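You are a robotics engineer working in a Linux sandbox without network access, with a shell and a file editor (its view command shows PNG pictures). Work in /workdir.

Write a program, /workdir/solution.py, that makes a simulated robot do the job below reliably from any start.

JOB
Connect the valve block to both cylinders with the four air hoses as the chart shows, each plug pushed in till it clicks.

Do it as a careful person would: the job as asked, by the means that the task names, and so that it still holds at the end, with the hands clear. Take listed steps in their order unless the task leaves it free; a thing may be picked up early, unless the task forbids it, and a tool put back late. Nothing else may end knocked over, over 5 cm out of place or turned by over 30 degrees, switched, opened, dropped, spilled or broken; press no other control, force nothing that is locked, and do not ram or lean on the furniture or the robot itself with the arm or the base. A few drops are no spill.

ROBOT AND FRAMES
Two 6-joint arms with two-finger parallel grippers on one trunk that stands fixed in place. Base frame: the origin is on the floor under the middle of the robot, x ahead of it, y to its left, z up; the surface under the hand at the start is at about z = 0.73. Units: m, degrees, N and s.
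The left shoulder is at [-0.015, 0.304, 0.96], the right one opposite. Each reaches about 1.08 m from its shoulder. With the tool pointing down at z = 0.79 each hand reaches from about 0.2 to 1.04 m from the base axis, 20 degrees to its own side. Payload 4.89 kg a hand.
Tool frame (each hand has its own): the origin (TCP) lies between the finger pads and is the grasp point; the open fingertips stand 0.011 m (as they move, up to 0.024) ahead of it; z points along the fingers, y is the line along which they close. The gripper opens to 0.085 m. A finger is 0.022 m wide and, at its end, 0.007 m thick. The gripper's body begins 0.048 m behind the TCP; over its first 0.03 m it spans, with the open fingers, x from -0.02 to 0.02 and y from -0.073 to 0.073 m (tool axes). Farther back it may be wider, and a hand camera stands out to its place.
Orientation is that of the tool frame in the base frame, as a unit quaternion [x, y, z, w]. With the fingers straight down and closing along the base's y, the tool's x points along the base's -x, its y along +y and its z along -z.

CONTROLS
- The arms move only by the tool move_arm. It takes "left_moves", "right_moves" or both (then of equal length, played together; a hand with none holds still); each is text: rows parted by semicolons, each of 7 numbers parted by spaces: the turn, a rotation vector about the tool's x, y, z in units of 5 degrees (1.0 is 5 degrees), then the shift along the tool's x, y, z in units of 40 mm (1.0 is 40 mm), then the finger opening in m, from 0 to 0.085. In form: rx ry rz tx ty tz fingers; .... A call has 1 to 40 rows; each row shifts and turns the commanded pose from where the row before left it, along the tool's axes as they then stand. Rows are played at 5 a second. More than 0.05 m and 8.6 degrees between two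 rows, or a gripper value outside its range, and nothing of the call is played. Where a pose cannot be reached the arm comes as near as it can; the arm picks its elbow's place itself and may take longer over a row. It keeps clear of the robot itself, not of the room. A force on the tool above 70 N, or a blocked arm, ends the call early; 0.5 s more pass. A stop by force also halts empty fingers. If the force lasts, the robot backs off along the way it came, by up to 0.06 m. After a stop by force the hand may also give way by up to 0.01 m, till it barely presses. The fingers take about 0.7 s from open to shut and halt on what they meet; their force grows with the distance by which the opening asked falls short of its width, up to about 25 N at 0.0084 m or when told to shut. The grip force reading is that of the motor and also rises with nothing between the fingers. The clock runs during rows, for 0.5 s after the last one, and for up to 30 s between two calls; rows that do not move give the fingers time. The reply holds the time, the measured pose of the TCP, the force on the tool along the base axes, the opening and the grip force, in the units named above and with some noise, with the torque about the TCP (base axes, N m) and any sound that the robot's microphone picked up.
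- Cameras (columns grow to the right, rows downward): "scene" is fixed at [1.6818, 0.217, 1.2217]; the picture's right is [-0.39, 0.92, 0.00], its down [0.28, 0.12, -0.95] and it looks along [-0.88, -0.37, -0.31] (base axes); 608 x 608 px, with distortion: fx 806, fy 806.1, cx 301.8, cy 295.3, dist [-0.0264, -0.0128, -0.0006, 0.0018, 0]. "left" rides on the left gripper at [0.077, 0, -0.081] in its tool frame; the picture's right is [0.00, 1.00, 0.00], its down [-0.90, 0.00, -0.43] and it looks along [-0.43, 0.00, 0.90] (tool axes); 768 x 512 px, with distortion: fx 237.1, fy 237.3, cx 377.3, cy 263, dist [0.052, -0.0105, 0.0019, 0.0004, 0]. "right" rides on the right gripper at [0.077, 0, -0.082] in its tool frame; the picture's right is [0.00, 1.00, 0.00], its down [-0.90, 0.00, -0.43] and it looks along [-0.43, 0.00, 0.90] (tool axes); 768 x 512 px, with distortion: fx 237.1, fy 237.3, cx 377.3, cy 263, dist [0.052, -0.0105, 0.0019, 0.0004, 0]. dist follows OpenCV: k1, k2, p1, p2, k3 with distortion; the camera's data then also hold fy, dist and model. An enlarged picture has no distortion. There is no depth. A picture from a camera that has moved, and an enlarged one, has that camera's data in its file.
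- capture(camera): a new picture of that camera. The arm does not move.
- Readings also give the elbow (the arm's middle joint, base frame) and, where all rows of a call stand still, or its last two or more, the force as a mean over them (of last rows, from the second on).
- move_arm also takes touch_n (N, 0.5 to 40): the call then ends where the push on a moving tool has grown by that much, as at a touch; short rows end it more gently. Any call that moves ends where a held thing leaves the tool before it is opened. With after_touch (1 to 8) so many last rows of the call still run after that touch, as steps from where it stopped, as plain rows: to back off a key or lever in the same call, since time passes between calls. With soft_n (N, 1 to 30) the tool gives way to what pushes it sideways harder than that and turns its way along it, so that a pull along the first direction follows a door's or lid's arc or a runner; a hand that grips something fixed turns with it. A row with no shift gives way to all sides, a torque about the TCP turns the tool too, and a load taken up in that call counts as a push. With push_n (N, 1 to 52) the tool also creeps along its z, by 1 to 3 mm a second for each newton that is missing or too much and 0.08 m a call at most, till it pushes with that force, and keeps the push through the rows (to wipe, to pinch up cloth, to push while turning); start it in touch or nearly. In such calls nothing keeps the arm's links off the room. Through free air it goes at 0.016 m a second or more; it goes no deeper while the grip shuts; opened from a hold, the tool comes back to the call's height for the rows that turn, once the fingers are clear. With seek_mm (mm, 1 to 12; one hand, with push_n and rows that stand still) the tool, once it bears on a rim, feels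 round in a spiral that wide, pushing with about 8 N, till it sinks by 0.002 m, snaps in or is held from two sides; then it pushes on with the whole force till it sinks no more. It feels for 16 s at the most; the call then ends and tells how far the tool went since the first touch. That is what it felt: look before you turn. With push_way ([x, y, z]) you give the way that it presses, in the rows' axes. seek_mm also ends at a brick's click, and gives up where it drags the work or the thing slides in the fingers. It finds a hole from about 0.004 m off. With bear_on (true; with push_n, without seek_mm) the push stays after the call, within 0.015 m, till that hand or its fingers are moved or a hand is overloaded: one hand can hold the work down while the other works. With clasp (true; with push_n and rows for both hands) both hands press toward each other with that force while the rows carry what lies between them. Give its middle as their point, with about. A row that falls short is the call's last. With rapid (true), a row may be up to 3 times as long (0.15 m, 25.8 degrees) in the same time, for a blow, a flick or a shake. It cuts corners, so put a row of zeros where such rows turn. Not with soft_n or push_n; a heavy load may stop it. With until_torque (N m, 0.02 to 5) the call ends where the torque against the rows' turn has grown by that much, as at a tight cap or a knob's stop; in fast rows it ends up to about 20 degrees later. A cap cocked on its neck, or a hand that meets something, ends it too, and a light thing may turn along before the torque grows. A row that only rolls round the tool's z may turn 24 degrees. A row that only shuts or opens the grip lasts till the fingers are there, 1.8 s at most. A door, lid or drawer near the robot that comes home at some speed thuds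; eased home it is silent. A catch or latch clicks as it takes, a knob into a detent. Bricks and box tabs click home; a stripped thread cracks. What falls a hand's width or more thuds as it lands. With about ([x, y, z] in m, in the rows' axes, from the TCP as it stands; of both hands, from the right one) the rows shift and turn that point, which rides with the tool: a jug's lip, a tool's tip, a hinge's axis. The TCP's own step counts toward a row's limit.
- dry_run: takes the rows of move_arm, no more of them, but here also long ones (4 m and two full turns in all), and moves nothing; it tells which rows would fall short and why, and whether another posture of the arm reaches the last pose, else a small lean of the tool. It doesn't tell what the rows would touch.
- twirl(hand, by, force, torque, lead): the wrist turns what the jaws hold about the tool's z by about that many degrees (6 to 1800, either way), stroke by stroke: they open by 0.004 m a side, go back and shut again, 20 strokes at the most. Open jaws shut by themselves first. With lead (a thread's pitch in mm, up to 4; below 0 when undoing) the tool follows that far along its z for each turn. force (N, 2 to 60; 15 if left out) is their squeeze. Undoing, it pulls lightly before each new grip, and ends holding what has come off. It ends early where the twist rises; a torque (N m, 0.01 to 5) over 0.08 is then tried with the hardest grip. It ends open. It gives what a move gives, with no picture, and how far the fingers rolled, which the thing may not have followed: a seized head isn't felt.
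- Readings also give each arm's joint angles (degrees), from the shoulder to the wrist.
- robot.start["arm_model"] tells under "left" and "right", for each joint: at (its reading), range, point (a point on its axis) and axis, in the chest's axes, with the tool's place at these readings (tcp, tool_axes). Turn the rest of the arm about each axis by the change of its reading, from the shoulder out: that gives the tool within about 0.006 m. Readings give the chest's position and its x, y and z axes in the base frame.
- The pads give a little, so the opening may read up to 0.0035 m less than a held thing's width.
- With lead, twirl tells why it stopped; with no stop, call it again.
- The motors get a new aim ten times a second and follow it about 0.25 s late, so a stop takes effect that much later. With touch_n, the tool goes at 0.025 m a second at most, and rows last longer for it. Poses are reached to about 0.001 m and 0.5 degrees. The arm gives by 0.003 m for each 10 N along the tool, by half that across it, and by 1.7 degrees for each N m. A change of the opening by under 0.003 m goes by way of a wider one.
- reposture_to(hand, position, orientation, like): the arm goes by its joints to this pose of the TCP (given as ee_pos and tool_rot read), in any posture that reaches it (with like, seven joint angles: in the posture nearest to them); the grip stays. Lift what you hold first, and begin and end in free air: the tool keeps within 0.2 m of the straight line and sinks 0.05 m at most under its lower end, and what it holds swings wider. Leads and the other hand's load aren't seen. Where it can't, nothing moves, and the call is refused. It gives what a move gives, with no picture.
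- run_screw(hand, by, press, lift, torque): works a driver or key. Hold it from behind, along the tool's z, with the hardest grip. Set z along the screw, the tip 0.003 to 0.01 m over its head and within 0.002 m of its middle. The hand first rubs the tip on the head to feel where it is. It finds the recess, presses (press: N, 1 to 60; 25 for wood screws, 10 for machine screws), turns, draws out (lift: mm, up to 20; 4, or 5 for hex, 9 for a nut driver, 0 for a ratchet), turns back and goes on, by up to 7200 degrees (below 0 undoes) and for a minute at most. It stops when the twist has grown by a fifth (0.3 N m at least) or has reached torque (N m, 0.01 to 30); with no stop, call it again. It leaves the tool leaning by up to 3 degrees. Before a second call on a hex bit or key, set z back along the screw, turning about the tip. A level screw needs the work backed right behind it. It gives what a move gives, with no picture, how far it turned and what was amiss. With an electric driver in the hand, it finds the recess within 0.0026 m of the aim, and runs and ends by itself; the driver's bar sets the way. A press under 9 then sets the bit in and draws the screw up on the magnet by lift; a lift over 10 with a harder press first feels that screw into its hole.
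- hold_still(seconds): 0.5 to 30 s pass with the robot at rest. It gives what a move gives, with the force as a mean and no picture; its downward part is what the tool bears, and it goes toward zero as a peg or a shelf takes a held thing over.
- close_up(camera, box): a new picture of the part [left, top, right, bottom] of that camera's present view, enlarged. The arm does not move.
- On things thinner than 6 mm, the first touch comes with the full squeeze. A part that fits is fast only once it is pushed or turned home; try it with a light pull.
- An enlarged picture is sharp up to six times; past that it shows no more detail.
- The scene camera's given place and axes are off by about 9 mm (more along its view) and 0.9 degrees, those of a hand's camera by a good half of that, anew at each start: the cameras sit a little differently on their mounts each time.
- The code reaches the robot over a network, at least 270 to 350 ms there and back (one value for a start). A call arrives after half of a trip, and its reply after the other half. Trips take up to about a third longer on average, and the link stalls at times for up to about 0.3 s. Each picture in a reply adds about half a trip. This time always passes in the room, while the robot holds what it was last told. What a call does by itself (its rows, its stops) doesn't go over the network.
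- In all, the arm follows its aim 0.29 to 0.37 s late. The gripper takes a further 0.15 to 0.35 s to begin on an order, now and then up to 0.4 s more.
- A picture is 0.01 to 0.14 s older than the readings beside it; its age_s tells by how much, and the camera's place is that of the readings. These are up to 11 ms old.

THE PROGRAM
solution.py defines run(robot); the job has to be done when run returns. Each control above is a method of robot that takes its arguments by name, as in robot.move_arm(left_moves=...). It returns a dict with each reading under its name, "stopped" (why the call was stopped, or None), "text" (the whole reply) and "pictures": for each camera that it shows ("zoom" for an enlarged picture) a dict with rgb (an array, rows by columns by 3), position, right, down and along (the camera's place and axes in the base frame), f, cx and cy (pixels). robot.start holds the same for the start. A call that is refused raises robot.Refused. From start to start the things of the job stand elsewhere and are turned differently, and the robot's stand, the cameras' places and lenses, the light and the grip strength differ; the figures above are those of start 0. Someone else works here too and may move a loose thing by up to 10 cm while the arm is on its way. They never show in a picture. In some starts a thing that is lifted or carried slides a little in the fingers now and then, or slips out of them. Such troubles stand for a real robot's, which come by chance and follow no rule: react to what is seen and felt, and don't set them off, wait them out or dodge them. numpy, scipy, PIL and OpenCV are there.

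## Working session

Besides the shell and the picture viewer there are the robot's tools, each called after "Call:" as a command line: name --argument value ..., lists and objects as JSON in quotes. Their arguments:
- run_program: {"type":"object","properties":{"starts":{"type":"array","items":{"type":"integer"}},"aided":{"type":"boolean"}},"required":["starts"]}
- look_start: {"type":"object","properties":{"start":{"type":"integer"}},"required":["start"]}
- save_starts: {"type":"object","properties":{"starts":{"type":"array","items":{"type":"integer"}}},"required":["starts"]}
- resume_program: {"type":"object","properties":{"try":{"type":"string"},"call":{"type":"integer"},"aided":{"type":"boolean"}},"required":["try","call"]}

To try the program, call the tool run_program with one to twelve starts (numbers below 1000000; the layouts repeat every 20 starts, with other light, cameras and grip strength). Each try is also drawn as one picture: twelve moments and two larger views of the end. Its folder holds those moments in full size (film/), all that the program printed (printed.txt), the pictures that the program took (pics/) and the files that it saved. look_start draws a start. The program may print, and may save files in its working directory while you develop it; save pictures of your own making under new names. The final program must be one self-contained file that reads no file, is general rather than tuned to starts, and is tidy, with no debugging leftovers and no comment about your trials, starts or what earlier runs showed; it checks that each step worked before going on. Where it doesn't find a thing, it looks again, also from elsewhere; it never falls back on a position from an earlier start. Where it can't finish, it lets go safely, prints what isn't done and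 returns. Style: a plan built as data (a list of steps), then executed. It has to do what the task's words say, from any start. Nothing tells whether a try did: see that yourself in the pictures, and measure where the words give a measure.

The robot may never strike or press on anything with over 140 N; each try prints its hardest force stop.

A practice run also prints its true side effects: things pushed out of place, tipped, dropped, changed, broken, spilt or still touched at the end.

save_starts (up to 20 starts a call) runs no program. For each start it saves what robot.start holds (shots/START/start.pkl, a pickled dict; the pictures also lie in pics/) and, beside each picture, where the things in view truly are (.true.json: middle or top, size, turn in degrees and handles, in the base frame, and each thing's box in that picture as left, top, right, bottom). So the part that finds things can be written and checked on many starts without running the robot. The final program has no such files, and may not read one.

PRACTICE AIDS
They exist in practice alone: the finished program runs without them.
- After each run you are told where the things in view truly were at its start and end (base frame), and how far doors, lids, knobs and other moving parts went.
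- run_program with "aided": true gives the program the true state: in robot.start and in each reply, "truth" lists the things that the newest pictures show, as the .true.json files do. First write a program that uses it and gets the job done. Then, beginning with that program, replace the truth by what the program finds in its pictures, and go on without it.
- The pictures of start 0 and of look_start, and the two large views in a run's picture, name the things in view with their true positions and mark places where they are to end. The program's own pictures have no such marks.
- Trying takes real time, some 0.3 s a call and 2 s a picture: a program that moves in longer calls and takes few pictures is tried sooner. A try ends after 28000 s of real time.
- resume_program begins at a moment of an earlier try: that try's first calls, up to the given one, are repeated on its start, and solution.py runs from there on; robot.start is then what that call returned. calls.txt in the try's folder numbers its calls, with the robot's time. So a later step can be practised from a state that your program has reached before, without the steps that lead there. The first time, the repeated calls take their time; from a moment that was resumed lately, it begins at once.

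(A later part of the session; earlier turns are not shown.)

View /workdir/dev/v_5_scene.png

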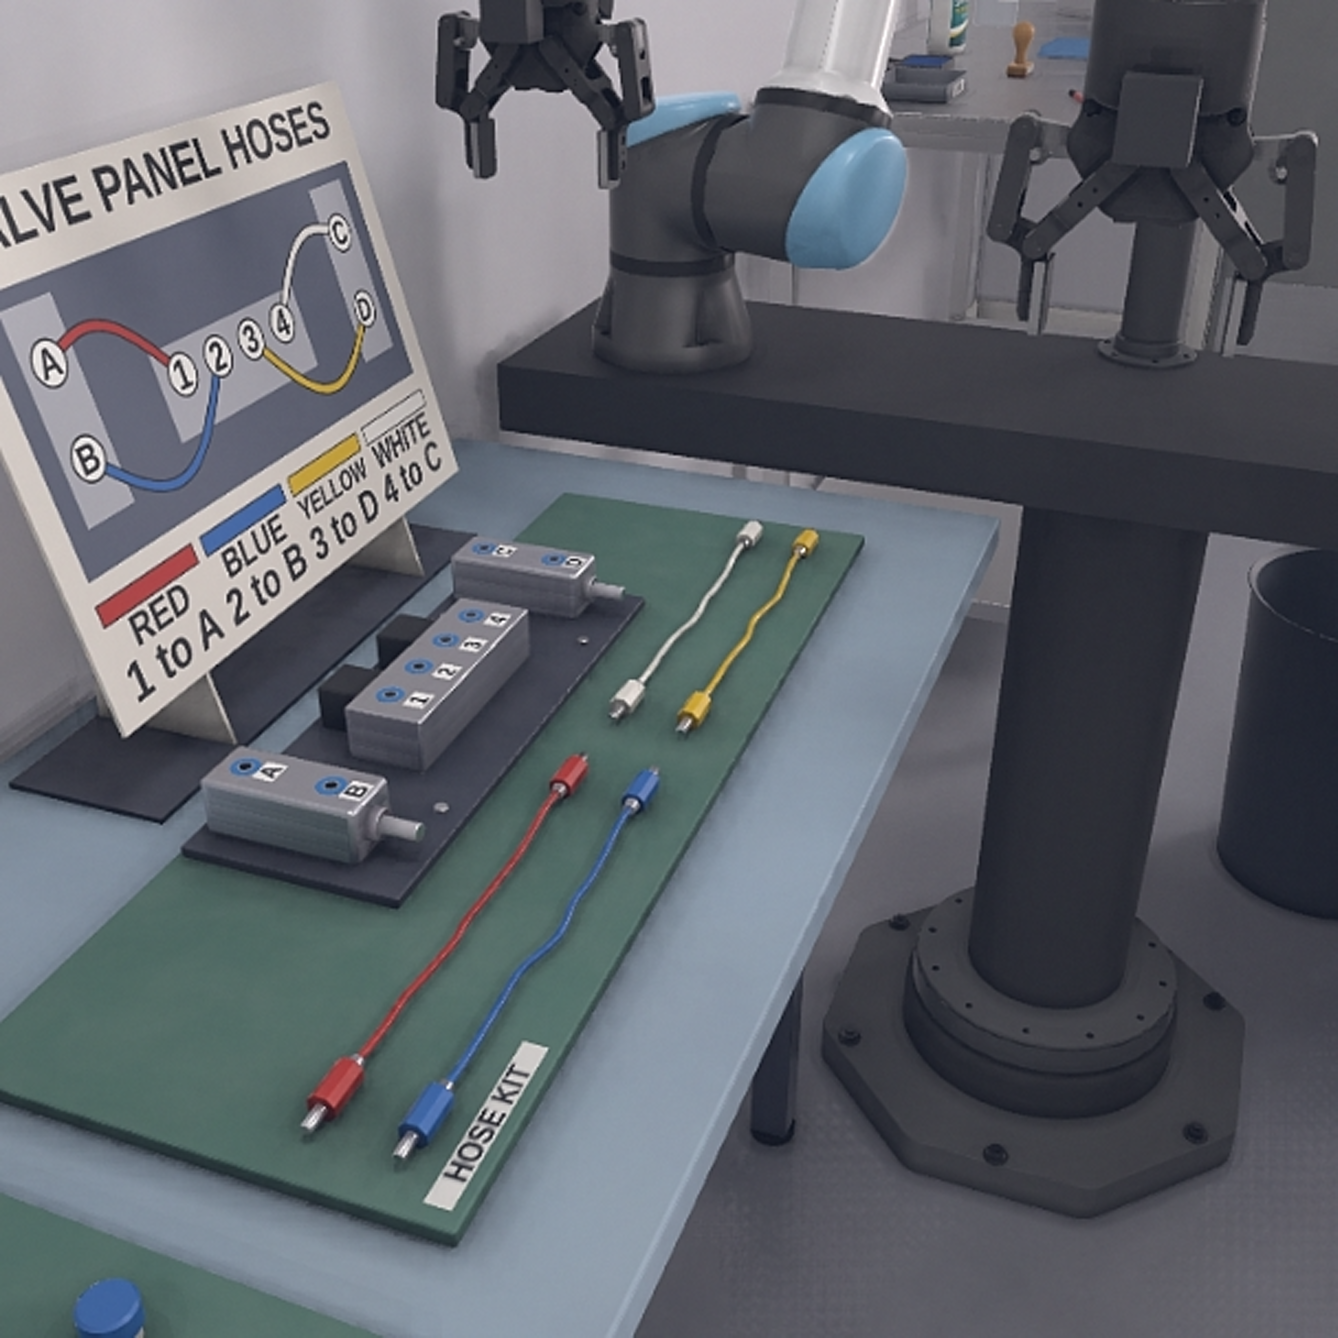

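View /workdir/dev/m_left.png

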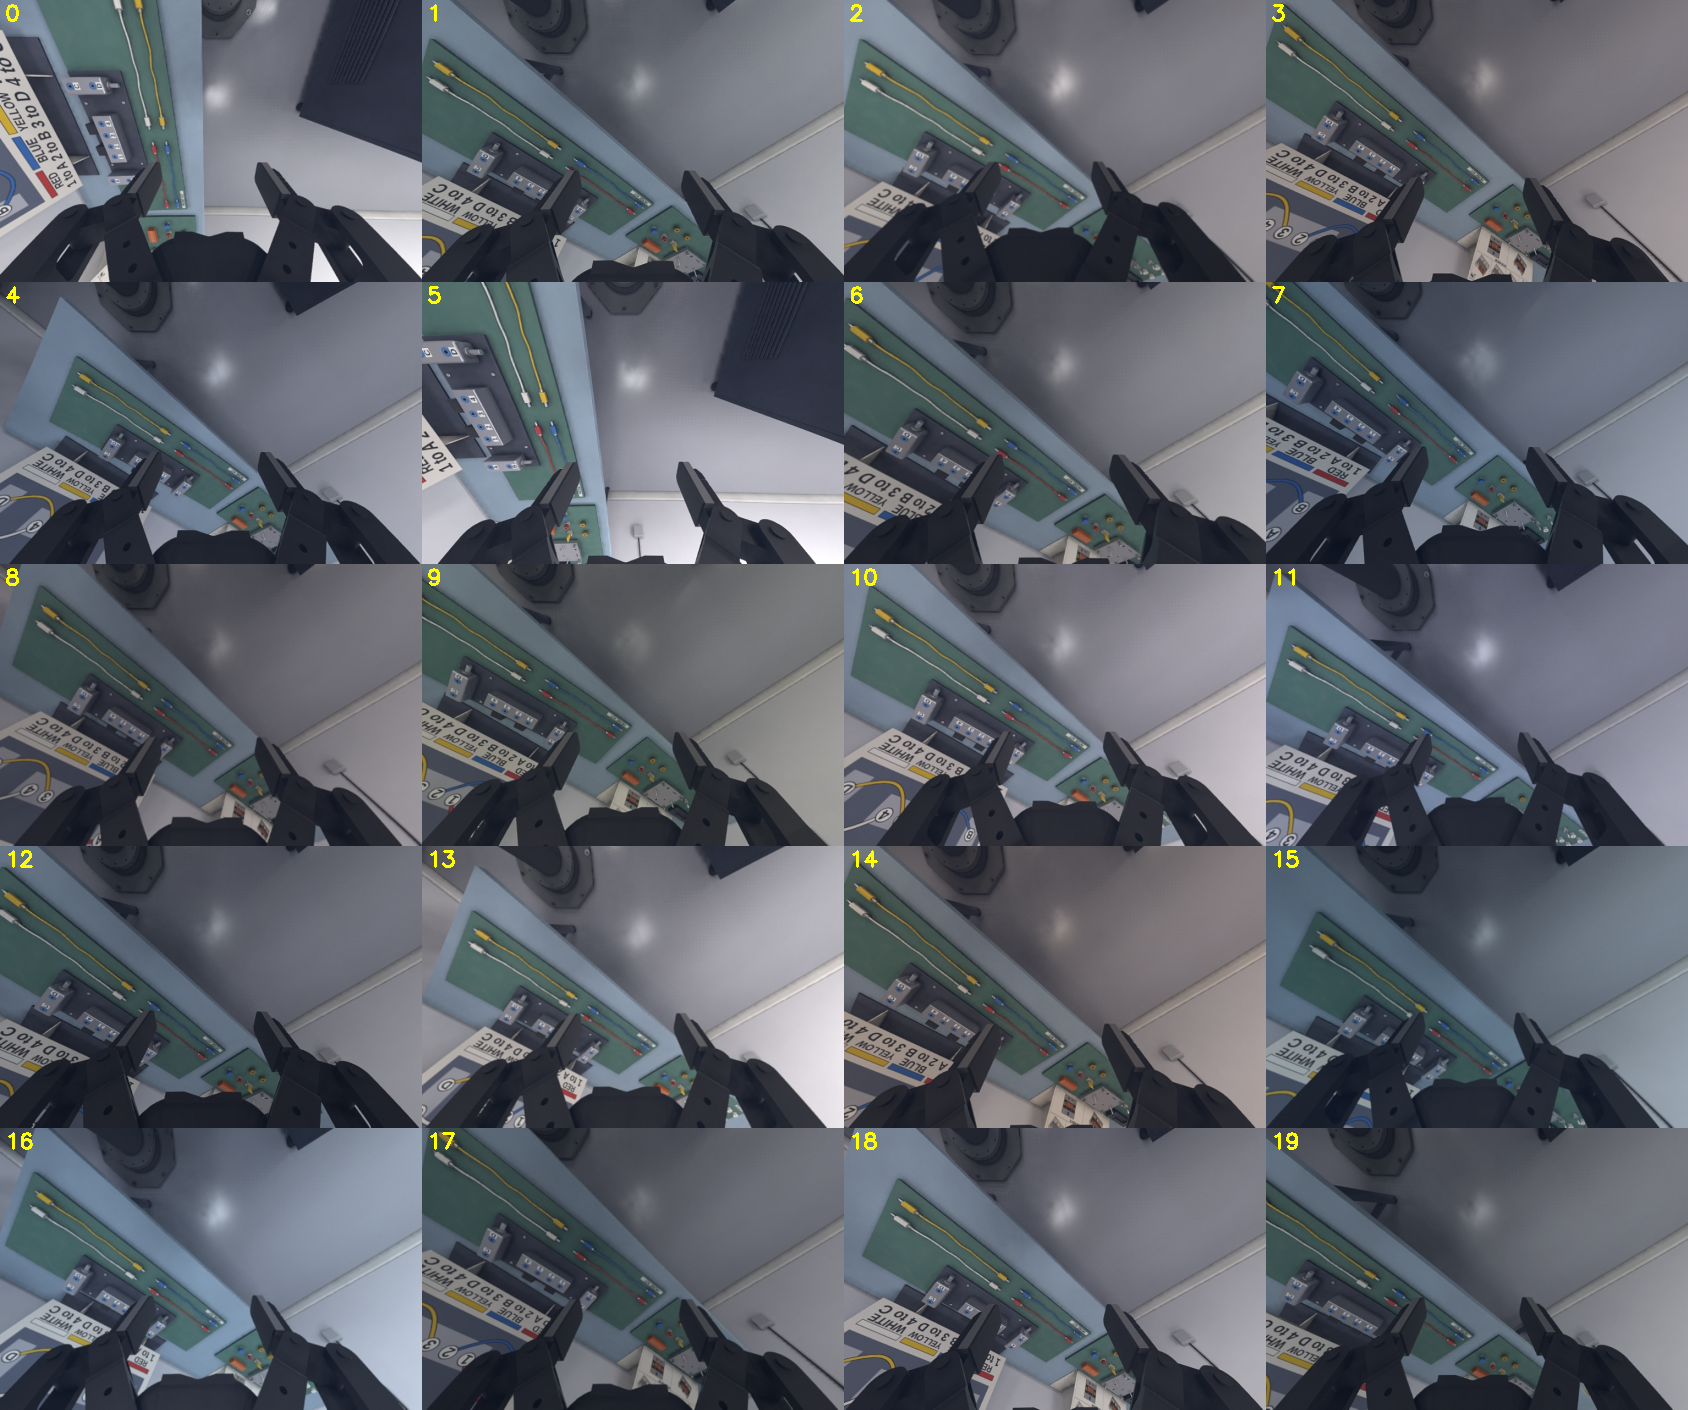

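```bash
cd /workdir; cat > dev/lib0.py <<'E'
import numpy as np, cv2, time, pickle, os
from scipy.spatial.transform import Rotation as Rot
np.set_printoptions(precision=4, suppress=True, linewidth=200)
def unit(v):
    v=np.asarray(v,float); return v/np.linalg.norm(v)
UP=np.array([0,0,1.])
def frame(z,x):
    z=unit(z); x=unit(x-z*np.dot(x,z)); return np.column_stack([x,np.cross(z,x),z])
def tilted(h,a):
    """tool z leans by a degrees toward heading h; camera on the side of h"""
    a=np.radians(a); h=unit(h)
    return frame(h*np.sin(a)-UP*np.cos(a), h*np.cos(a)+UP*np.sin(a))
class Arm:
    def __init__(s,robot,hand):
        s.r=robot; s.h=hand; s.read(robot.start); s.grip=min(0.085,s.width); s.n=0
    def read(s,rep):
        s.rep=rep
        s.p=np.array(rep[s.h+'_ee_pos']); s.R=Rot.from_quat(rep[s.h+'_tool_rot']).as_matrix()
        s.width=rep[s.h+'_grip_width']; s.F=np.array(rep[s.h+'_contact_force']); s.q=np.array(rep[s.h+'_joint angles'])
    def rows(s,way,step=0.03,turn=7.,grip=None):
        g=s.grip if grip is None else grip
        p,R=s.p,s.R; out=[]
        for P,Q in way:
            rv=Rot.from_matrix(R.T@Q).as_rotvec()
            n=max(1,int(np.ceil(max(np.linalg.norm(P-p)/step,np.degrees(np.linalg.norm(rv))/turn))))
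            d=(P-p)/n
            for i in range(n):
                out.append(list(np.degrees(rv/n)/5)+list(R.T@d/0.04)+[g])
                R=R@Rot.from_rotvec(rv/n).as_matrix()
            p,R=P,Q
        return out
    def play(s,rows,**k):
        for i in range(0,len(rows),40):
            t=time.time()
            rep=s.r.move_arm(**{s.h+'_moves':'; '.join(' '.join('%.5f'%x for x in r) for r in rows[i:i+40])},**k)
            s.read(rep)
            if rep['stopped']: print('STOPPED',rep['stopped']); break
        return rep
    def go(s,P,Q=None,step=0.03,turn=7.,grip=None,**k):
        Q=s.R if Q is None else Q
        if grip is not None: s.grip=grip
        rep=s.play(s.rows([(np.array(P,float),Q)],step,turn),**k)
        print('go',s.h,np.array(P),'err mm',(s.p-P)*1000,'deg',np.degrees(Rot.from_matrix(Q.T@s.R).as_rotvec()),'F',s.F,'w',s.width,'q',s.q)
        return rep
    def fingers(s,g,n=1):
        s.grip=g; return s.play([[0]*6+[g]]*n)
def proj(pic,P):
    P=np.atleast_2d(P)-pic['position']
    c=np.stack([P@pic['right'],P@pic['down'],P@pic['along']],1)
    x,y=c[:,0]/c[:,2],c[:,1]/c[:,2]
    if 'dist' in pic:
        k1,k2,p1,p2,k3=pic['dist']; r=x*x+y*y; s=1+k1*r+k2*r*r+k3*r**3
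        x,y=x*s+2*p1*x*y+p2*(r+2*x*x),y*s+p1*(r+2*y*y)+2*p2*x*y
    return np.stack([pic['f']*x+pic['cx'],pic.get('fy',pic['f'])*y+pic['cy']],1)
def zoom(robot,cam,pic,P,half):
    c=proj(pic,P)[0]
    rep=robot.close_up(camera=cam,box=[int(c[0]-half*1.5),int(c[1]-half),int(c[0]+half*1.5),int(c[1]+half)])
    return rep
def truth(rep,name): return [t for t in (rep['truth']['things'] if isinstance(rep['truth'],dict) else rep['truth']) if t['name']==name]
E
cat > dev/e1.py <<'E'
def run(robot):
    print(os.getcwd(), os.listdir('.'), dir(robot))
    print(robot.start['truth'])
    L=Arm(robot,'left')
    pan=truth(robot.start,'valve panel')[0]
    c=np.array(pan['centre']); yaw=np.radians(pan['yaw']+180)
    u=np.array([np.cos(yaw),np.sin(yaw),0]); v=np.cross(UP,u)
    t=time.time()
    rep=L.go(c+UP*0.16+v*0.10,tilted(-v,20))
    print(time.time()-t, rep['text'], rep.keys(), list(rep['pictures'].keys()))
    t=time.time()
    rep=robot.capture(camera='left'); pic=rep['pictures']['left']
    print(time.time()-t, rep['text'])
    for du in (-0.15,0,0.15):
        t=time.time()
        z=zoom(robot,'left',pic,c+u*du+UP*0.022,64)
        print(time.time()-t,z['text'],{k:(x if k!='rgb' else x.shape) for k,x in z['pictures']['zoom'].items()})
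    rep=L.go(c+UP*0.08+v*0.16,tilted(-v,20))
    rep=robot.capture(camera='left'); pic=rep['pictures']['left']
    z=zoom(robot,'left',pic,c+u*0.045+v*0.106-UP*0.015,43)
    z=zoom(robot,'left',pic,c-u*0.045+v*0.106-UP*0.015,43)
    rep=robot.capture(camera='scene'); sp=rep['pictures']['scene']
    z=zoom(robot,'scene',sp,L.p+UP*0.05,80)
E
cat dev/lib0.py dev/e1.py > solution.py
```

```text
(no output)
```

Call:
run_program --starts '[1]' --aided true

```text
start 1: the program ran to its end; ended at 11 s after 11 calls; force stops 0; side effects: none; picture: runs/002_start1/film.png
truly, at the start (base frame, m): red air hose middle [0.75, 0.401, 0.744]; red hose plug middle [0.845, 0.498, 0.747], turned 160.0 degrees; red hose plug middle [0.655, 0.304, 0.747], turned -56.0 degrees; blue air hose middle [0.718, 0.433, 0.744]; blue hose plug middle [0.812, 0.53, 0.747], turned -55.0 degrees; blue hose plug middle [0.623, 0.336, 0.747], turned 174.0 degrees; yellow air hose middle [0.466, 0.175, 0.744]; yellow hose plug middle [0.561, 0.272, 0.747], turned -175.0 degrees; yellow hose plug middle [0.372, 0.078, 0.747], turned -55.0 degrees; white air hose middle [0.499, 0.144, 0.744]; white hose plug middle [0.593, 0.241, 0.747], turned -49.0 degrees; white hose plug middle [0.404, 0.047, 0.747], turned 150.0 degrees; hose chart middle [0.816, 0.078, 0.903], turned -136.0 degrees; hose kit board middle [0.659, 0.239, 0.735], turned -134.0 degrees; valve panel middle [0.7, 0.199, 0.762], turned -134.0 degrees
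truly, at the end (base frame, m): red air hose middle [0.75, 0.401, 0.744]; red hose plug middle [0.845, 0.498, 0.747], turned 160.0 degrees; red hose plug middle [0.655, 0.304, 0.747], turned -56.0 degrees; blue air hose middle [0.718, 0.433, 0.744]; blue hose plug middle [0.812, 0.53, 0.747], turned -55.0 degrees; blue hose plug middle [0.623, 0.336, 0.747], turned 174.0 degrees; yellow air hose middle [0.466, 0.175, 0.744]; yellow hose plug middle [0.561, 0.272, 0.747], turned -175.0 degrees; yellow hose plug middle [0.372, 0.078, 0.747], turned -55.0 degrees; white air hose middle [0.499, 0.144, 0.744]; white hose plug middle [0.593, 0.241, 0.747], turned -49.0 degrees; white hose plug middle [0.404, 0.047, 0.747], turned 150.0 degrees; hose kit board middle [0.659, 0.239, 0.735], turned -134.0 degrees; valve panel middle [0.7, 0.199, 0.762], turned -134.0 degrees; hose chart middle [0.816, 0.078, 0.903], turned -136.0 degrees
  0.1369] F [ 0.4  0.7 -0.1] w 0.0851 q [ -4.5  13.4   0.  115.6 142.6  75.2 133.2]
5.229457855224609 time: 4.8
left_ee_pos: [0.6291, 0.2678, 0.9227]
left_tool_rot: [0.913, -0.37, 0.161, 0.064]
left_contact_force: [0.4, 0.7, -0.1]
left_wrist_torque: [0.02, 0.0, -0.01]
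left_grip_width: 0.0851
left_finger_force: 0.1
left_joint angles: [-4.5, 13.4, 0.0, 115.6, 142.6, 75.2, 133.2]
left_elbow: [0.1586, 0.4217, 1.374]
right_ee_pos: [0.5578, -0.0537, 1.0852]
right_tool_rot: [0.0, 1.0, 0.0, 0.0]
right_contact_force: [0.6, 0.4, 0.1]
right_wrist_torque: [-0.03, 0.02, 0.0]
right_grip_width: 0.0851
right_finger_force: 0.1
right_joint angles: [23.8, 15.5, 0.0, 80.7, 96.2, 90.0, 23.8]
right_elbow: [0.1612, -0.3664, 1.3699]
left joints allow a turn about the tool's z of: [300.0, -40.0]
chest position: [0.0001, 0.0001, 0.9601]
chest axes: [[1.0, 0.0, -0.0001], [0.0, 1.0, 0.0], [0.0001, 0.0, 1.0]] dict_keys(['stopped', 'text', 'time', 'left_ee_pos', 'left_tool_rot', 'left_contact_force', 'left_wrist_torque', 'left_grip_width', 'left_finger_force', 'left_joint angles', 'left_elbow', 'right_ee_pos', 'right_tool_rot', 'right_contact_force', 'right_wrist_torque', 'right_grip_width', 'right_finger_force', 'right_joint angles', 'right_elbow', "left joints allow a turn about the tool's z of", 'chest position', 'chest axes', 'truth', 'pictures']) []
1.9374854564666748 taken
2.3814761638641357 4.07 times; it has an f, cx and cy of its own {'position': array([0.661 , 0.2371, 1.0261]), 'right': array([-0.6958, -0.7181, -0.0015]), 'down': array([-0.7151,  0.6927,  0.0932]), 'along': array([-0.0658,  0.0659, -0.9957]), 'f': 965.6, 'cx': -222.7, 'cy': 572.3, 'age_s': 0.046, 'rgb': (512, 768, 3)}
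1.602311134338379 4.03 times; it has an f, cx and cy of its own {'position': array([0.661 , 0.237 , 1.0261]), 'right': array([-0.6959, -0.7181, -0.0016]), 'down': array([-0.7151,  0.6927,  0.0932]), 'along': array([-0.0658,  0.0659, -0.9957]), 'f': 956.2, 'cx': 385.3, 'cy': 566.3, 'age_s': 0.032, 'rgb': (512, 768, 3)}
1.7302191257476807 4.07 times; it has an f, cx and cy of its own {'position': array([0.661 , 0.237 , 1.0261]), 'right': array([-0.6959, -0.7181, -0.0016]), 'down': array([-0.7151,  0.6927,  0.0932]), 'along': array([-0.0658,  0.0659, -0.9957]), 'f': 965.0, 'cx': 986.1, 'cy': 572.3, 'age_s': 0.052, 'rgb': (512, 768, 3)}
go left [0.5849 0.3101 0.842 ] err mm [-1.3056  0.4547 -0.9   ] deg [0.0429 0.2115 0.2803] F [ 0.6 -0.7 -0.2] w 0.0851 q [-10.4  16.7   0.  128.  156.8  73.7 127.1]
```

```bash
cd /workdir; ls -R runs/002_start1; head -c 1500 runs/002_start1/printed.txt; cat runs/002_start1/calls.txt | cut -c1-200
```

```text
runs/002_start1:
calls.txt
film
film.png
pics
printed.txt
solution.py

runs/002_start1/film:
00_0s.png
01_0s.png
02_5s.png
03_5s.png
04_5s.png
05_5s.png
06_11s.png
07_11s.png
08_11s.png
09_11s.png
10_11s.png
11_11s.png

runs/002_start1/pics:
000_left.json
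000_left.png
000_right.json
000_right.png
000_scene.json
000_scene.png
002_left.json
002_left.png
004_zoom.json
004_zoom.png
005_zoom.json
005_zoom.png
006_zoom.json
006_zoom.png
008_left.json
008_left.png
009_zoom.json
009_zoom.png
010_zoom.json
010_zoom.png
011_scene.json
011_scene.png
012_zoom.json
012_zoom.png
/workdir/runs/002_start1 ['.link', 'solution.py', 'printed.txt', 'pics'] ['Refused', '__class__', '__delattr__', '__dict__', '__dir__', '__doc__', '__eq__', '__firstlineno__', '__format__', '__ge__', '__getattr__', '__getattribute__', '__getstate__', '__gt__', '__hash__', '__init__', '__init_subclass__', '__le__', '__lt__', '__module__', '__ne__', '__new__', '__reduce__', '__reduce_ex__', '__repr__', '__setattr__', '__sizeof__', '__static_attributes__', '__str__', '__subclasshook__', '__weakref__', '_answer', '_n', 'start']
[{'name': 'red air hose', 'centre': [0.75, 0.401, 0.744], 'corners': [[0.83, 0.483, 0.747], [0.83, 0.483, 0.747], [0.67, 0.32, 0.747], [0.67, 0.32, 0.747]], 'top_z': 0.747}, {'name': 'red hose plug', 'centre': [0.845, 0.498, 0.747], 'size': [0.014, 0.014, 0.045], 'yaw': 160.0, 'tilt': 90, 'foot_top_z': [0.74, 0.754]}, {'name': 'red hose plug', 'centre': [0.655, 0.304, 0.747], 'size': [0.014, 0.014, 0.045], 'yaw': -56.0, 'tilt': 90, 'foot_top_z': [0.74, 0.754]}, {'name': 'blue air hose', 'centre': [0.718, 0.433, 0.744], 'corners': [[0.797, 0.515, 0.747], [0.797, 0.515, 0.747], [0.638, 0.351, 0.747], [0.638, 0.351, 0.747]], 'top_z': 0.747}, {'name': 'blue hose plug', 'centre': [0.812, 0.53, 0.747], 'size': [0.014, 0.014, 0.045], 'yaw': -55.0, 'tilt': 90, 'foot_top_z': [0.74, 0.754]}, {'name': 'blue hose plug', 'centre': [0.623, 0.336, 0.747], 'size': [0.014, 0.014, 0.045], 'yaw': 174.0, 'tilt': 90, 'foot_top_z': [0.74, 0.754]}, {'name': 'yellow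 air hose', 'c1 4.8 s move_arm
2 5.2 s capture
3 5.7 s close_up
4 6.2 s close_up
5 6.8 s close_up
6 8.7 s move_arm
7 9.1 s capture
8 9.6 s close_up
9 10.1 s close_up
10 10.6 s capture
11 11.1 s close_up
```

View /workdir/runs/002_start1/pics/002_left.png

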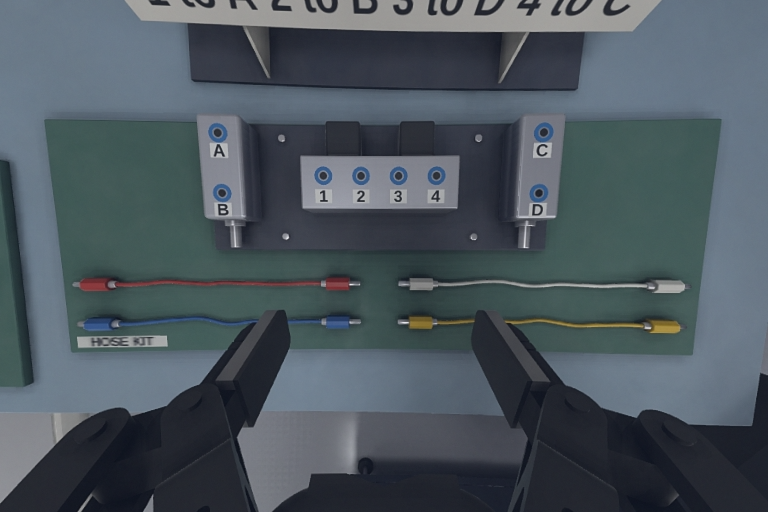

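```bash
cd /workdir; cat > dev/m.py <<'E'
import sys, cv2, numpy as np, glob, os
# usage: m.py out ncols scale files...
out,n,k=sys.argv[1],int(sys.argv[2]),float(sys.argv[3])
ims=[]
for f in sys.argv[4:]:
    im=cv2.imread(f); im=cv2.resize(im,None,fx=k,fy=k,interpolation=cv2.INTER_AREA if k<1 else cv2.INTER_CUBIC)
    cv2.putText(im,os.path.basename(f)[:-4],(4,14),0,0.45,(0,255,255),1); ims.append(im)
H=max(i.shape[0] for i in ims); W=max(i.shape[1] for i in ims)
ims=[cv2.copyMakeBorder(i,0,H-i.shape[0],0,W-i.shape[1],0) for i in ims]
while len(ims)%n: ims.append(np.zeros_like(ims[0]))
cv2.imwrite(out,np.vstack([np.hstack(ims[i:i+n]) for i in range(0,len(ims),n)]))
E
python3 dev/m.py dev/o.png 2 1 runs/002_start1/pics/*zoom.png
```

```text
(no output)
```

View /workdir/dev/o.png

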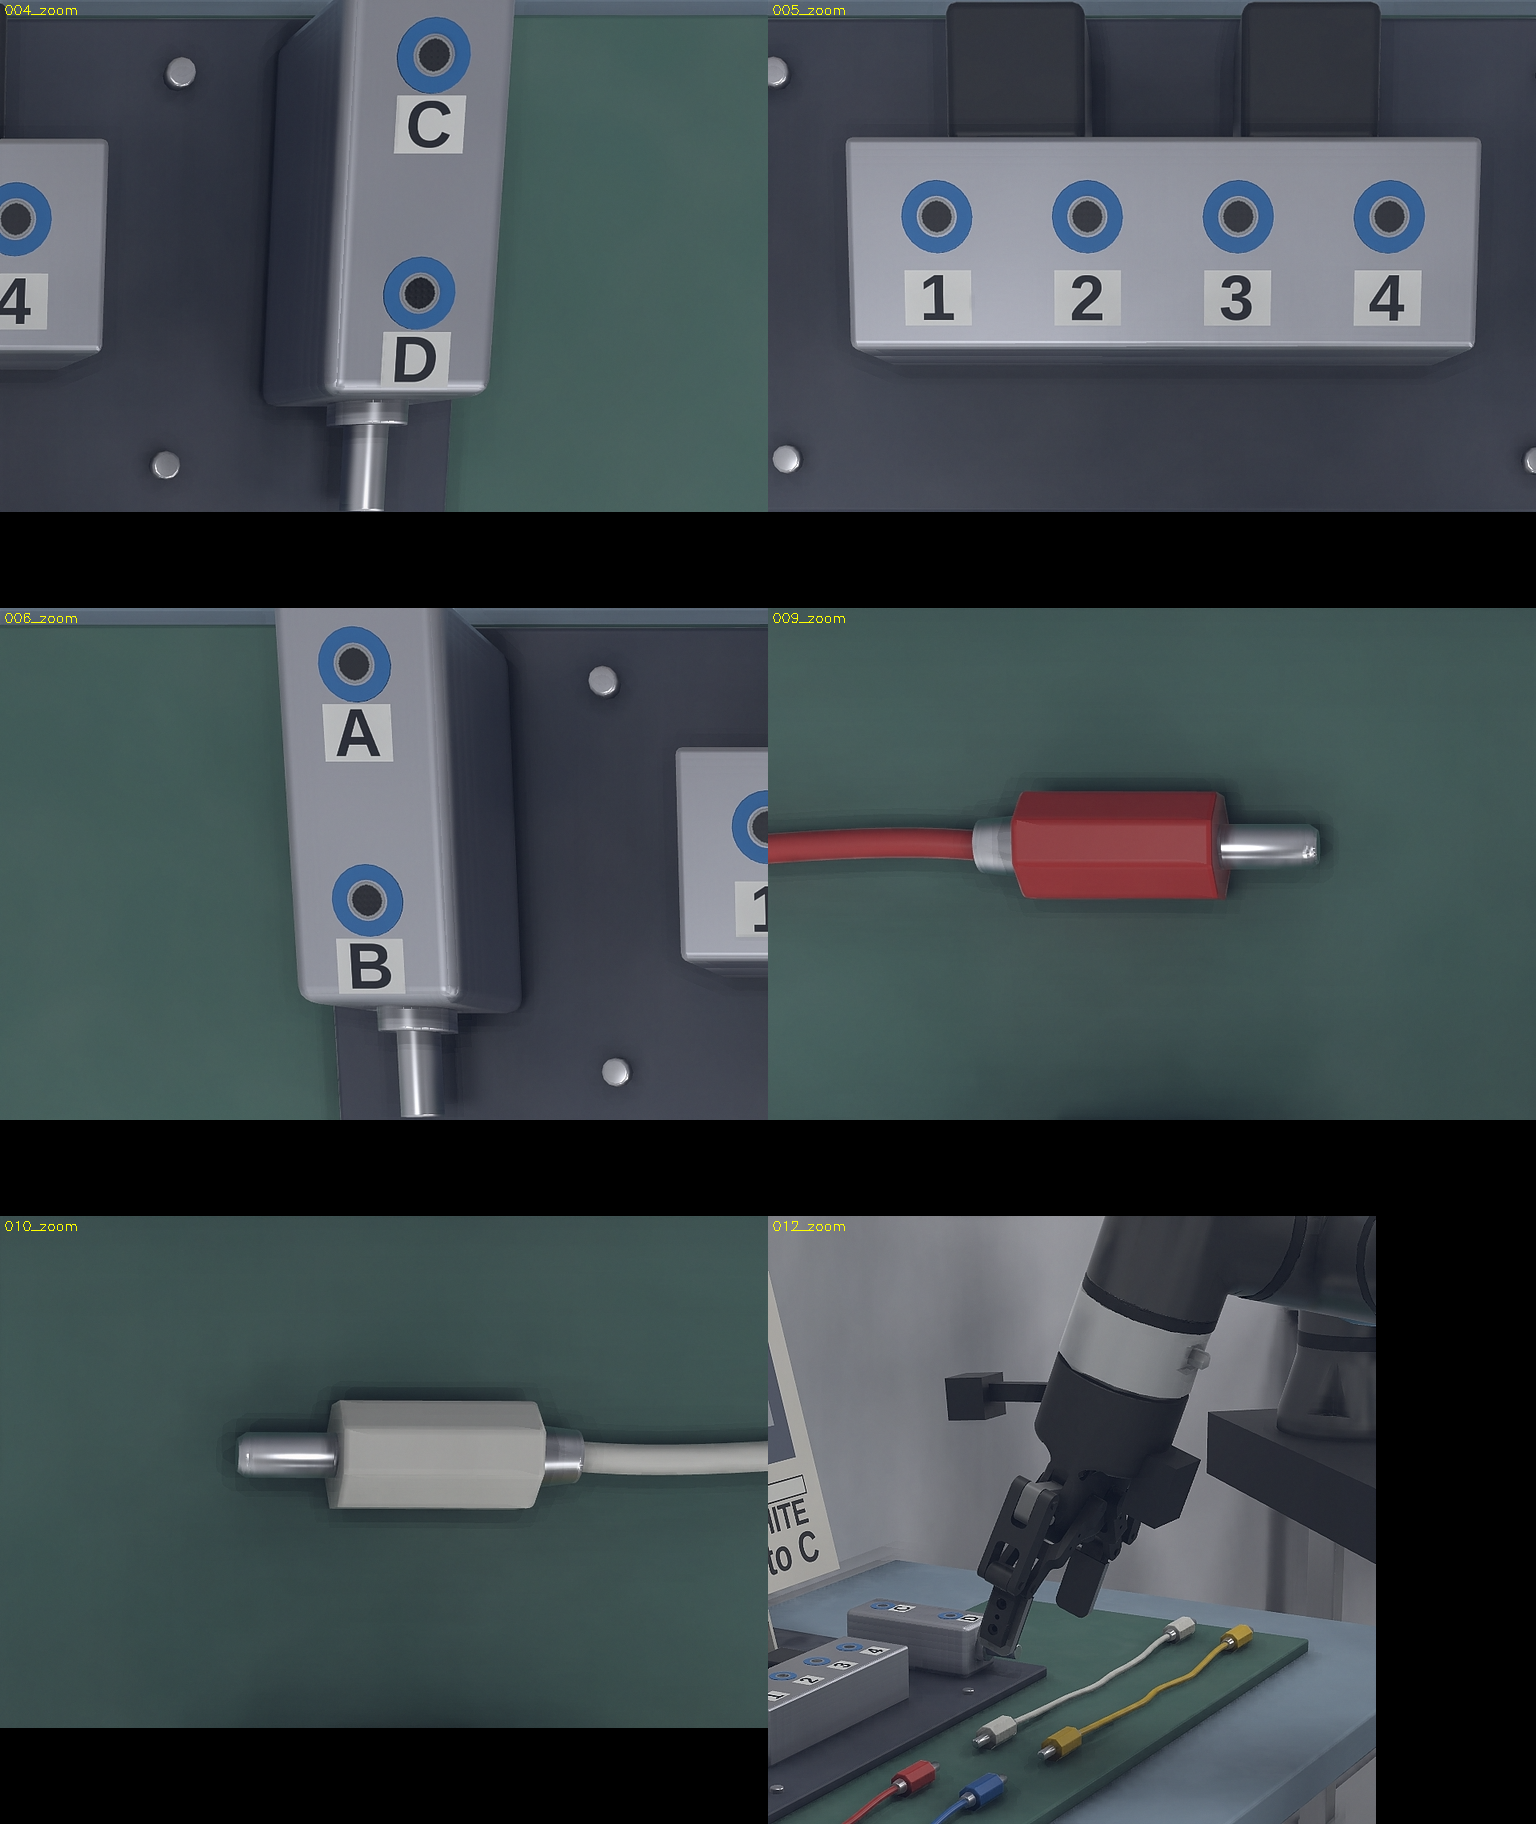

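```bash
cd /workdir; cat > dev/util.py <<'E'
import json, cv2, numpy as np, pickle
def load(path):
    j=json.load(open(path.replace('.png','.json')))
    for k in ('position','right','down','along','dist'):
        if k in j: j[k]=np.array(j[k],float)
    j['rgb']=cv2.imread(path)[:,:,::-1].copy(); return j
def ray(pic,uv):
    uv=np.atleast_2d(np.asarray(uv,float))
    K=np.array([[pic['f'],0,pic['cx']],[0,pic.get('fy',pic['f']),pic['cy']],[0,0,1]])
    n=cv2.undistortPointsIter(uv.reshape(-1,1,2),K,np.asarray(pic.get('dist',np.zeros(5)),float),None,None,(3,50,1e-9)).reshape(-1,2)
    return n[:,:1]*pic['right']+n[:,1:]*pic['down']+pic['along']
def onz(pic,uv,z):
    d=ray(pic,uv); return pic['position']+d*((z-pic['position'][2])/d[:,2])[:,None]
E
cat > dev/g1.py <<'E'
import sys; sys.path.insert(0,'dev')
from util import *; from lib0 import *
c=np.array([0.7,0.199,0]); yaw=np.radians(46); u=np.array([np.cos(yaw),np.sin(yaw),0]); v=np.cross(UP,u); B=np.array([u,v,UP])
for n in (4,5,6):
    p=load(f'runs/002_start1/pics/00{n}_zoom.png'); im=p['rgb'].astype(float)
    m=((im[...,2]-im[...,0])>50).astype(np.uint8)
    cs,h=cv2.findContours(m,cv2.RETR_CCOMP,cv2.CHAIN_APPROX_NONE)
    for k in cs:
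        if len(k)<60: continue
        P=(onz(p,k[:,0],0.784)-c)@B.T*1000
        e=cv2.fitEllipse(P[:,:2].astype(np.float32)); print(n,np.round(e[0],2),np.round(e[1],2))
p=load('runs/002_start1/pics/009_zoom.png')
for nm,uv in dict(tip=(552,238),hexfront=(452,238),hexback=(248,238),fer=(207,238),top=(350,185),bot=(350,290),st=(490,217),sb=(490,259),ht=(100,221),hb=(100,252)).items():
    print(nm,(onz(p,uv,0.747)-c)@B.T*1000)
E
python3 dev/g1.py; cat runs/002_start1/pics/004_zoom.json; grep -A3 "^go" runs/002_start1/printed.txt | cut -c1-250 | head -3
```

```text
4 [-156.55    8.66] [17.25 17.37]
4 [-156.58    8.63] [10.05 10.14]
4 [-58.58  -9.17] [13.64 16.55]
4 [-156.67  -47.07] [17.26 17.36]
4 [-156.72  -47.12] [10.06 10.1 ]
5 [-57.4   -9.18] [17.2  17.26]
5 [-57.41  -9.22] [10.05 10.07]
5 [-20.28  -9.27] [17.19 17.2 ]
5 [-20.26  -9.32] [10.07 10.1 ]
5 [16.82 -9.37] [17.17 17.2 ]
5 [16.84 -9.41] [10.06 10.08]
5 [53.87 -9.46] [17.19 17.21]
5 [53.9  -9.49] [10.04 10.09]
6 [152.55   7.74] [17.16 17.23]
6 [152.62   7.7 ] [10.04 10.07]
6 [56.76 -9.56] [10.75 15.93]
6 [152.28 -47.71] [17.15 17.23]
6 [152.36 -47.78] [10.   10.03]
tip [[ 21.3505 103.1125 747.    ]]
hexfront [[ 35.1637 103.089  747.    ]]
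hexback [[ 63.3504 103.041  747.    ]]
fer [[ 69.0166 103.0313 747.    ]]
top [[ 49.0743  95.8477 747.    ]]
bot [[ 49.435  110.1946 747.    ]]
st [[ 29.8687 100.2326 747.    ]]
sb [[ 29.9602 105.9711 747.    ]]
ht [[ 83.7096 100.6853 747.    ]]
hb [[ 83.8857 104.9213 747.    ]]
{"position": [0.661, 0.2371, 1.0261], "right": [-0.6958, -0.7181, -0.0015], "down": [-0.7151, 0.6927, 0.0932], "along": [-0.0658, 0.0659, -0.9957], "f": 965.6, "cx": -222.7, "cy": 572.3, "age_s": 0.046}go left [0.6281 0.2685 0.922 ] err mm [ 1.034  -0.6658  0.7   ] deg [ 0.0889 -0.051   0.1369] F [ 0.4  0.7 -0.1] w 0.0851 q [ -4.5  13.4   0.  115.6 142.6  75.2 133.2]
5.229457855224609 time: 4.8
left_ee_pos: [0.6291, 0.2678, 0.9227]
```

```bash
cd /workdir; cat > dev/kin.py <<'E'
import numpy as np, pickle, json
from scipy.spatial.transform import Rotation as Rot
IDX=[0,1,3,4,5,6]
def rotm(a,t):
    K=np.array([[0,-a[2],a[1]],[a[2],0,-a[0]],[-a[1],a[0],0]]); return np.eye(3)+np.sin(t)*K+(1-np.cos(t))*K@K
class Kin:
    def __init__(s,start,hand):
        m=start['arm_model'][hand]; o=np.array(start['chest position'])
        s.at=np.radians(np.array(m['at'])[IDX]); s.lim=np.radians(np.array(m['range'])[IDX])
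        s.pt=np.array(m['point'])[IDX]+o; s.ax=np.array(m['axis'])[IDX]; s.ax/=np.linalg.norm(s.ax,axis=1)[:,None]
        s.tcp=np.array(m['tcp'])+o; s.R0=np.array(m['tool_axes']).T
    def fk(s,q):
        R=np.eye(3); t=np.zeros(3); P=[];A=[]
        for i in range(6):
            P.append(R@s.pt[i]+t); A.append(R@s.ax[i])
            Q=rotm(s.ax[i],q[i]-s.at[i]); t=R@(s.pt[i]-Q@s.pt[i])+t; R=R@Q
        return R@s.tcp+t,R@s.R0,np.array(P),np.array(A)
    def ik(s,p,R,q):
        q=q.copy()
        for _ in range(30):
            P,Q,pts,A=s.fk(q)
            e=np.r_[p-P,0.3*Rot.from_matrix(R@Q.T).as_rotvec()]
            if np.linalg.norm(e)<2e-4: return q
            J=np.vstack([np.cross(A,P-pts).T,0.3*A.T])
            d=J.T@np.linalg.solve(J@J.T+1e-5*np.eye(6),e); d*=min(1,0.4/np.abs(d).max()); q+=d
        return None
    def follow(s,p,R,q):
        P,Q,_,_=s.fk(q); rv=Rot.from_matrix(Q.T@R).as_rotvec(); n=int(max(np.linalg.norm(p-P)/0.04,np.linalg.norm(rv)/0.2))+1
        for i in range(1,n+1):
            q=s.ik(P+(p-P)*i/n,Q@Rot.from_rotvec(rv*i/n).as_matrix(),q)
            if q is None: return None
        return q
def layout(s):
    d=pickle.load(open(f'/workdir/shots/{s}/start.pkl','rb')); T={}
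    for cam in ['scene','right','left']:
        for t in json.load(open(f'/workdir/shots/{s}/pics/000_{cam}.true.json'))['things']: T[t['name']]=t
    pan=T['valve panel']; yaw=np.radians(pan['yaw']+180); u=np.array([np.cos(yaw),np.sin(yaw),0]); v=np.cross([0,0,1],u)
    return d,np.array(pan['centre'][:2]+[0]),u,v,T
E
cat > dev/k1.py <<'E'
import sys; sys.path.insert(0,'dev')
from kin import *; from lib0 import *
np.set_printoptions(precision=0)
for s,hand in ((1,'left'),(4,'left'),(16,'left'),(0,'right')):
    d,c,u,v,T=layout(s); K=Kin(d,hand); B=np.array([u,v,UP])
    print('start',s,'chart',(np.array(T['hose chart']['centre'])-c)@B.T*1000,'base',(K.pt[0]-c)@B.T*1000)
    def show(nm,p,R):
        q0=K.ik(c+v*0.1+UP*0.9,tilted(np.array([1.,0,0])*-1,0),K.at)
        # all rolls: go vertical w/ shortest roll then tilt
        q=K.follow(p,R,q0)
        if q is None: print('  ',nm,'unreachable'); return
        P=K.fk(q)[2]
        print('  ',nm,np.degrees(q),'elbow',(P[2]-c)@B.T*1000,'w1',(P[3]-c)@B.T*1000,'w2',(P[4]-c)@B.T*1000,'w3',(P[5]-c)@B.T*1000)
    for a in (45,):
        for nm,uu,vv,h in (('red in',.045,.106,-u),('red out',.316,.106,u),('wh in',-.045,.106,u),('wh out',-.316,.106,-u)):
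            show(f'pick {nm} {a}',c+u*uu+v*vv+UP*0.757,tilted(h,a))
        for nm,uu,vv in (('A',.16,-.045),('1',.057,-.007),('C',-.16,-.045)):
            for hn,h in (('+u',u),('+v',v),('-u',-u)):
                show(f'ins {nm} from {hn}',c+u*uu+v*vv+UP*0.81,tilted(h,a-90))
E
python3 dev/k1.py
```

```text
start 1 chart [  -6. -167.  903.] base [-286.  614.  960.]
   pick red in 45 [-11.  49.  80.  90.  66.  26.] elbow [ -26.  427. 1240.] w1 [225. 254. 992.] w2 [153. 150. 992.] w3 [145. 106. 857.]
   pick red out 45 [  -8.   57.   89.  184.  116. -151.] elbow [ -10.  389. 1192.] w1 [161. 254. 866.] w2 [ 83. 155. 866.] w3 [216. 106. 857.]
   pick wh in 45 [  21.   44.  120.  185.  131. -121.] elbow [-178.  342. 1268.] w1 [-135.  241.  892.] w2 [-252.  192.  892.] w3 [-145.  106.  857.]
   pick wh out 45 [ 14.  33. 118. 124.  52.  51.] elbow [-175.  410. 1317.] w1 [-80. 247. 973.] w2 [-190.  183.  973.] w3 [-216.  106.  857.]
   ins A from +u unreachable
   ins A from +v [-10.  49.  93. 172.  55. -44.] elbow [ -30.  421. 1240.] w1 [165. 280. 931.] w2 [ 90. 177. 931.] w3 [160.  55. 910.]
   ins A from -u [ 11.  53.  83. 165. 126.  47.] elbow [-104.  326. 1214.] w1 [ 47.  98. 933.] w2 [-59.  28. 933.] w3 [ 60. -45. 910.]
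   ins 1 from +u [  -5.   56.   57.   76.   62. -149.] elbow [ -22.  377. 1195.] w1 [ 251.  141. 1041.] w2 [ 168.   45. 1041.] w3 [157.  -7. 910.]
   ins 1 from +v [ -7.  42. 111. 185.  57. -41.] elbow [ -69.  430. 1276.] w1 [ 71. 316. 928.] w2 [ -9. 217. 928.] w3 [ 57.  93. 910.]
   ins 1 from -u [ 17.  46.  97. 168. 129.  54.] elbow [-151.  339. 1255.] w1 [-43. 132. 939.] w2 [-156.   74.  939.] w3 [-43.  -7. 910.]
   ins C from +u [   9.   46.   80.   96.   55. -135.] elbow [-118.  361. 1258.] w1 [  66.   99. 1031.] w2 [ -39.   26. 1031.] w3 [-60. -45. 910.]
   ins C from +v [ 14.  40. 120. 201.  69. -22.] elbow [-154.  372. 1284.] w1 [-87. 255. 916.] w2 [-198.  192.  916.] w3 [-160.   55.  910.]
   ins C from -u [ 36.  44.  96. 147. 134.  79.] elbow [-253.  322. 1267.] w1 [-219.   70.  968.] w2 [-344.   53.  968.] w3 [-260.  -45.  910.]
start 4 chart [-104. -183.  903.] base [-341.  672.  960.]
   pick red in 45 [-14.  59.  61.  80.  66.  27.] elbow [ -51.  455. 1182.] w1 [227. 254. 991.] w2 [153. 151. 991.] w3 [145. 106. 857.]
   pick red out 45 [ -11.   64.   72.  174.  116. -150.] elbow [ -49.  427. 1148.] w1 [163. 254. 867.] w2 [ 83. 156. 867.] w3 [216. 106. 857.]
   pick wh in 45 [  14.   48.  109.  180.  130. -124.] elbow [-211.  387. 1247.] w1 [-142.  244.  888.] w2 [-256.  189.  888.] w3 [-145.  106.  857.]
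   pick wh out 45 [  8.  39. 105. 116.  53.  49.] elbow [-206.  444. 1292.] w1 [-84. 248. 975.] w2 [-192.  181.  975.] w3 [-216.  106.  857.]
   ins A from +u unreachable
   ins A from +v [-13.  56.  76. 164.  56. -43.] elbow [ -62.  453. 1195.] w1 [168. 279. 930.] w2 [ 92. 178. 930.] w3 [160.  55. 910.]
   ins A from -u [  6.  62.  64. 155. 126.  46.] elbow [-135.  360. 1162.] w1 [ 44.  99. 932.] w2 [-60.  27. 932.] w3 [ 59. -45. 911.]
   ins 1 from +u [  -9.   73.   23.   59.   62. -148.] elbow [ -40.  399. 1085.] w1 [ 252.  141. 1041.] w2 [ 168.   46. 1041.] w3 [157.  -7. 910.]
   ins 1 from +v [-10.  48.  96. 177.  57. -40.] elbow [-103.  464. 1244.] w1 [ 74. 316. 927.] w2 [ -7. 218. 927.] w3 [ 57.  93. 910.]
   ins 1 from -u [ 11.  53.  83. 161. 128.  52.] elbow [-181.  373. 1217.] w1 [-47. 133. 937.] w2 [-158.   71.  937.] w3 [-43.  -7. 911.]
   ins C from +u [   4.   55.   61.   86.   55. -136.] elbow [-142.  385. 1203.] w1 [  64.   99. 1032.] w2 [ -39.   25. 1032.] w3 [-60. -45. 910.]
   ins C from +v [  8.  45. 107. 192.  68. -24.] elbow [-189.  415. 1262.] w1 [-92. 258. 916.] w2 [-200.  191.  916.] w3 [-160.   55.  910.]
   ins C from -u [ 28.  50.  84. 145. 134.  74.] elbow [-283.  353. 1234.] w1 [-226.   76.  962.] w2 [-351.   51.  962.] w3 [-261.  -45.  911.]
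start 16 chart [  44. -149.  903.] base [-241.  626.  960.]
   pick red in 45 [-6. 47. 85. 93. 65. 28.] elbow [  -0.  432. 1252.] w1 [231. 254. 990.] w2 [154. 154. 990.] w3 [145. 106. 857.]
   pick red out 45 [  -3.   55.   93.  185.  118. -148.] elbow [  16.  389. 1203.] w1 [169. 254. 868.] w2 [ 85. 159. 868.] w3 [216. 106. 857.]
   pick wh in 45 [  28.   43.  120.  179.  132. -114.] elbow [-160.  349. 1273.] w1 [-124.  236.  899.] w2 [-245.  197.  899.] w3 [-145.  106.  857.]
   pick wh out 45 [ 21.  34. 118. 129.  50.  56.] elbow [-147.  410. 1314.] w1 [-69. 243. 967.] w2 [-184.  189.  967.] w3 [-216.  106.  857.]
   ins A from +u [  -3.   72.   26.   61.   62. -149.] elbow [  60.  357. 1094.] w1 [ 354.  103. 1042.] w2 [ 271.    7. 1042.] w3 [260. -45. 910.]
   ins A from +v [ -5.  48.  97. 177.  57. -41.] elbow [  -2.  422. 1247.] w1 [175. 278. 928.] w2 [ 94. 180. 928.] w3 [160.  55. 911.]
   ins A from -u [ 16.  52.  84. 163. 128.  51.] elbow [ -80.  331. 1220.] w1 [ 54.  96. 937.] w2 [-56.  33. 937.] w3 [ 60. -45. 911.]
   ins 1 from +u [  -0.   54.   62.   80.   61. -146.] elbow [   2.  384. 1211.] w1 [ 257.  141. 1040.] w2 [ 170.   49. 1040.] w3 [157.  -7. 910.]
   ins 1 from +v [ -1.  41. 113. 189.  59. -37.] elbow [ -40.  429. 1278.] w1 [ 83. 313. 925.] w2 [ -3. 221. 925.] w3 [ 57.  93. 910.]
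   ins 1 from -u [ 23.  45.  98. 165. 131.  59.] elbow [-127.  345. 1258.] w1 [-34. 129. 944.] w2 [-151.   78.  944.] w3 [-43.  -7. 911.]
   ins C from +u [  15.   45.   82.   99.   53. -131.] elbow [ -91.  366. 1261.] w1 [  73.   97. 1027.] w2 [ -35.   31. 1027.] w3 [-60. -45. 910.]
   ins C from +v [ 21.  41. 119. 202.  73. -18.] elbow [-132.  370. 1281.] w1 [-75. 246. 914.] w2 [-191.  194.  914.] w3 [-160.   55.  910.]
   ins C from -u [ 42.  45.  93. 141. 135.  85.] elbow [-228.  328. 1263.] w1 [-211.   63.  975.] w2 [-338.   55.  975.] w3 [-260.  -45.  911.]
start 0 chart [ -51. -178.  903.] base [-591.  -44.  960.]
   pick red in 45 [ 3. 63. 50. 68. 89.  1.] elbow [-212.  -30. 1153.] w1 [148. -22. 999.] w2 [145. 105. 999.] w3 [145. 106. 857.]
   pick red out 45 [  3.  66.  68. 180.  91. 181.] elbow [-202.  -29. 1132.] w1 [ 77. -23. 857.] w2 [ 74. 104. 857.] w3 [216. 106. 857.]
   pick wh in 45 [  4.  47. 133. 225.  92. 182.] elbow [-280.  -24. 1249.] w1 [-281.  -24.  857.] w2 [-287.  103.  857.] w3 [-145.  106.  857.]
   pick wh out 45 [  4.  26. 124. 106.  89.   1.] elbow [-402.  -30. 1341.] w1 [-211.  -24.  999.] w2 [-216.  103.  999.] w3 [-216.  106.  857.]
   ins A from +u unreachable
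   ins A from +v [  5.  53.  73. 123. 135.  94.] elbow [-251.  -21. 1215.] w1 [ 66.  -6. 986.] w2 [ 60. 121. 986.] w3 [160.  55. 910.]
   ins A from -u [-11.  46. 106. 196.  81. -10.] elbow [-292. -108. 1256.] w1 [-110. -152.  911.] w2 [-81. -28. 911.] w3 [ 60. -45. 910.]
   ins 1 from +u [ -5.  59.  49.  64.  95. 175.] elbow [-227.  -81. 1176.] w1 [ 143. -125. 1052.] w2 [ 158.    1. 1052.] w3 [157.  -7. 910.]
   ins 1 from +v [  8.  43.  92. 129. 135.  99.] elbow [-302.   -5. 1270.] w1 [-27.  27. 992.] w2 [-42. 153. 992.] w3 [ 57.  93. 910.]
   ins 1 from -u [-10.  40. 123. 207.  82.  -8.] elbow [-322.  -93. 1286.] w1 [-210. -117.  911.] w2 [-184.    8.  911.] w3 [-44.  -7. 910.]
   ins C from +u [-11.  33. 100.  89.  99. 171.] elbow [-366.  -89. 1318.] w1 [ -87. -153. 1051.] w2 [ -59.  -29. 1051.] w3 [-60. -45. 910.]
   ins C from +v [  7.  25. 130. 150. 135.  97.] elbow [-412.  -22. 1345.] w1 [-249.   -9.  989.] w2 [-259.  118.  989.] w3 [-160.   55.  910.]
   ins C from -u [-29.  40. 159. 239.  69. -23.] elbow [-356. -178. 1288.] w1 [-462. -114.  916.] w2 [-396.   -6.  916.] w3 [-260.  -45.  910.]
```

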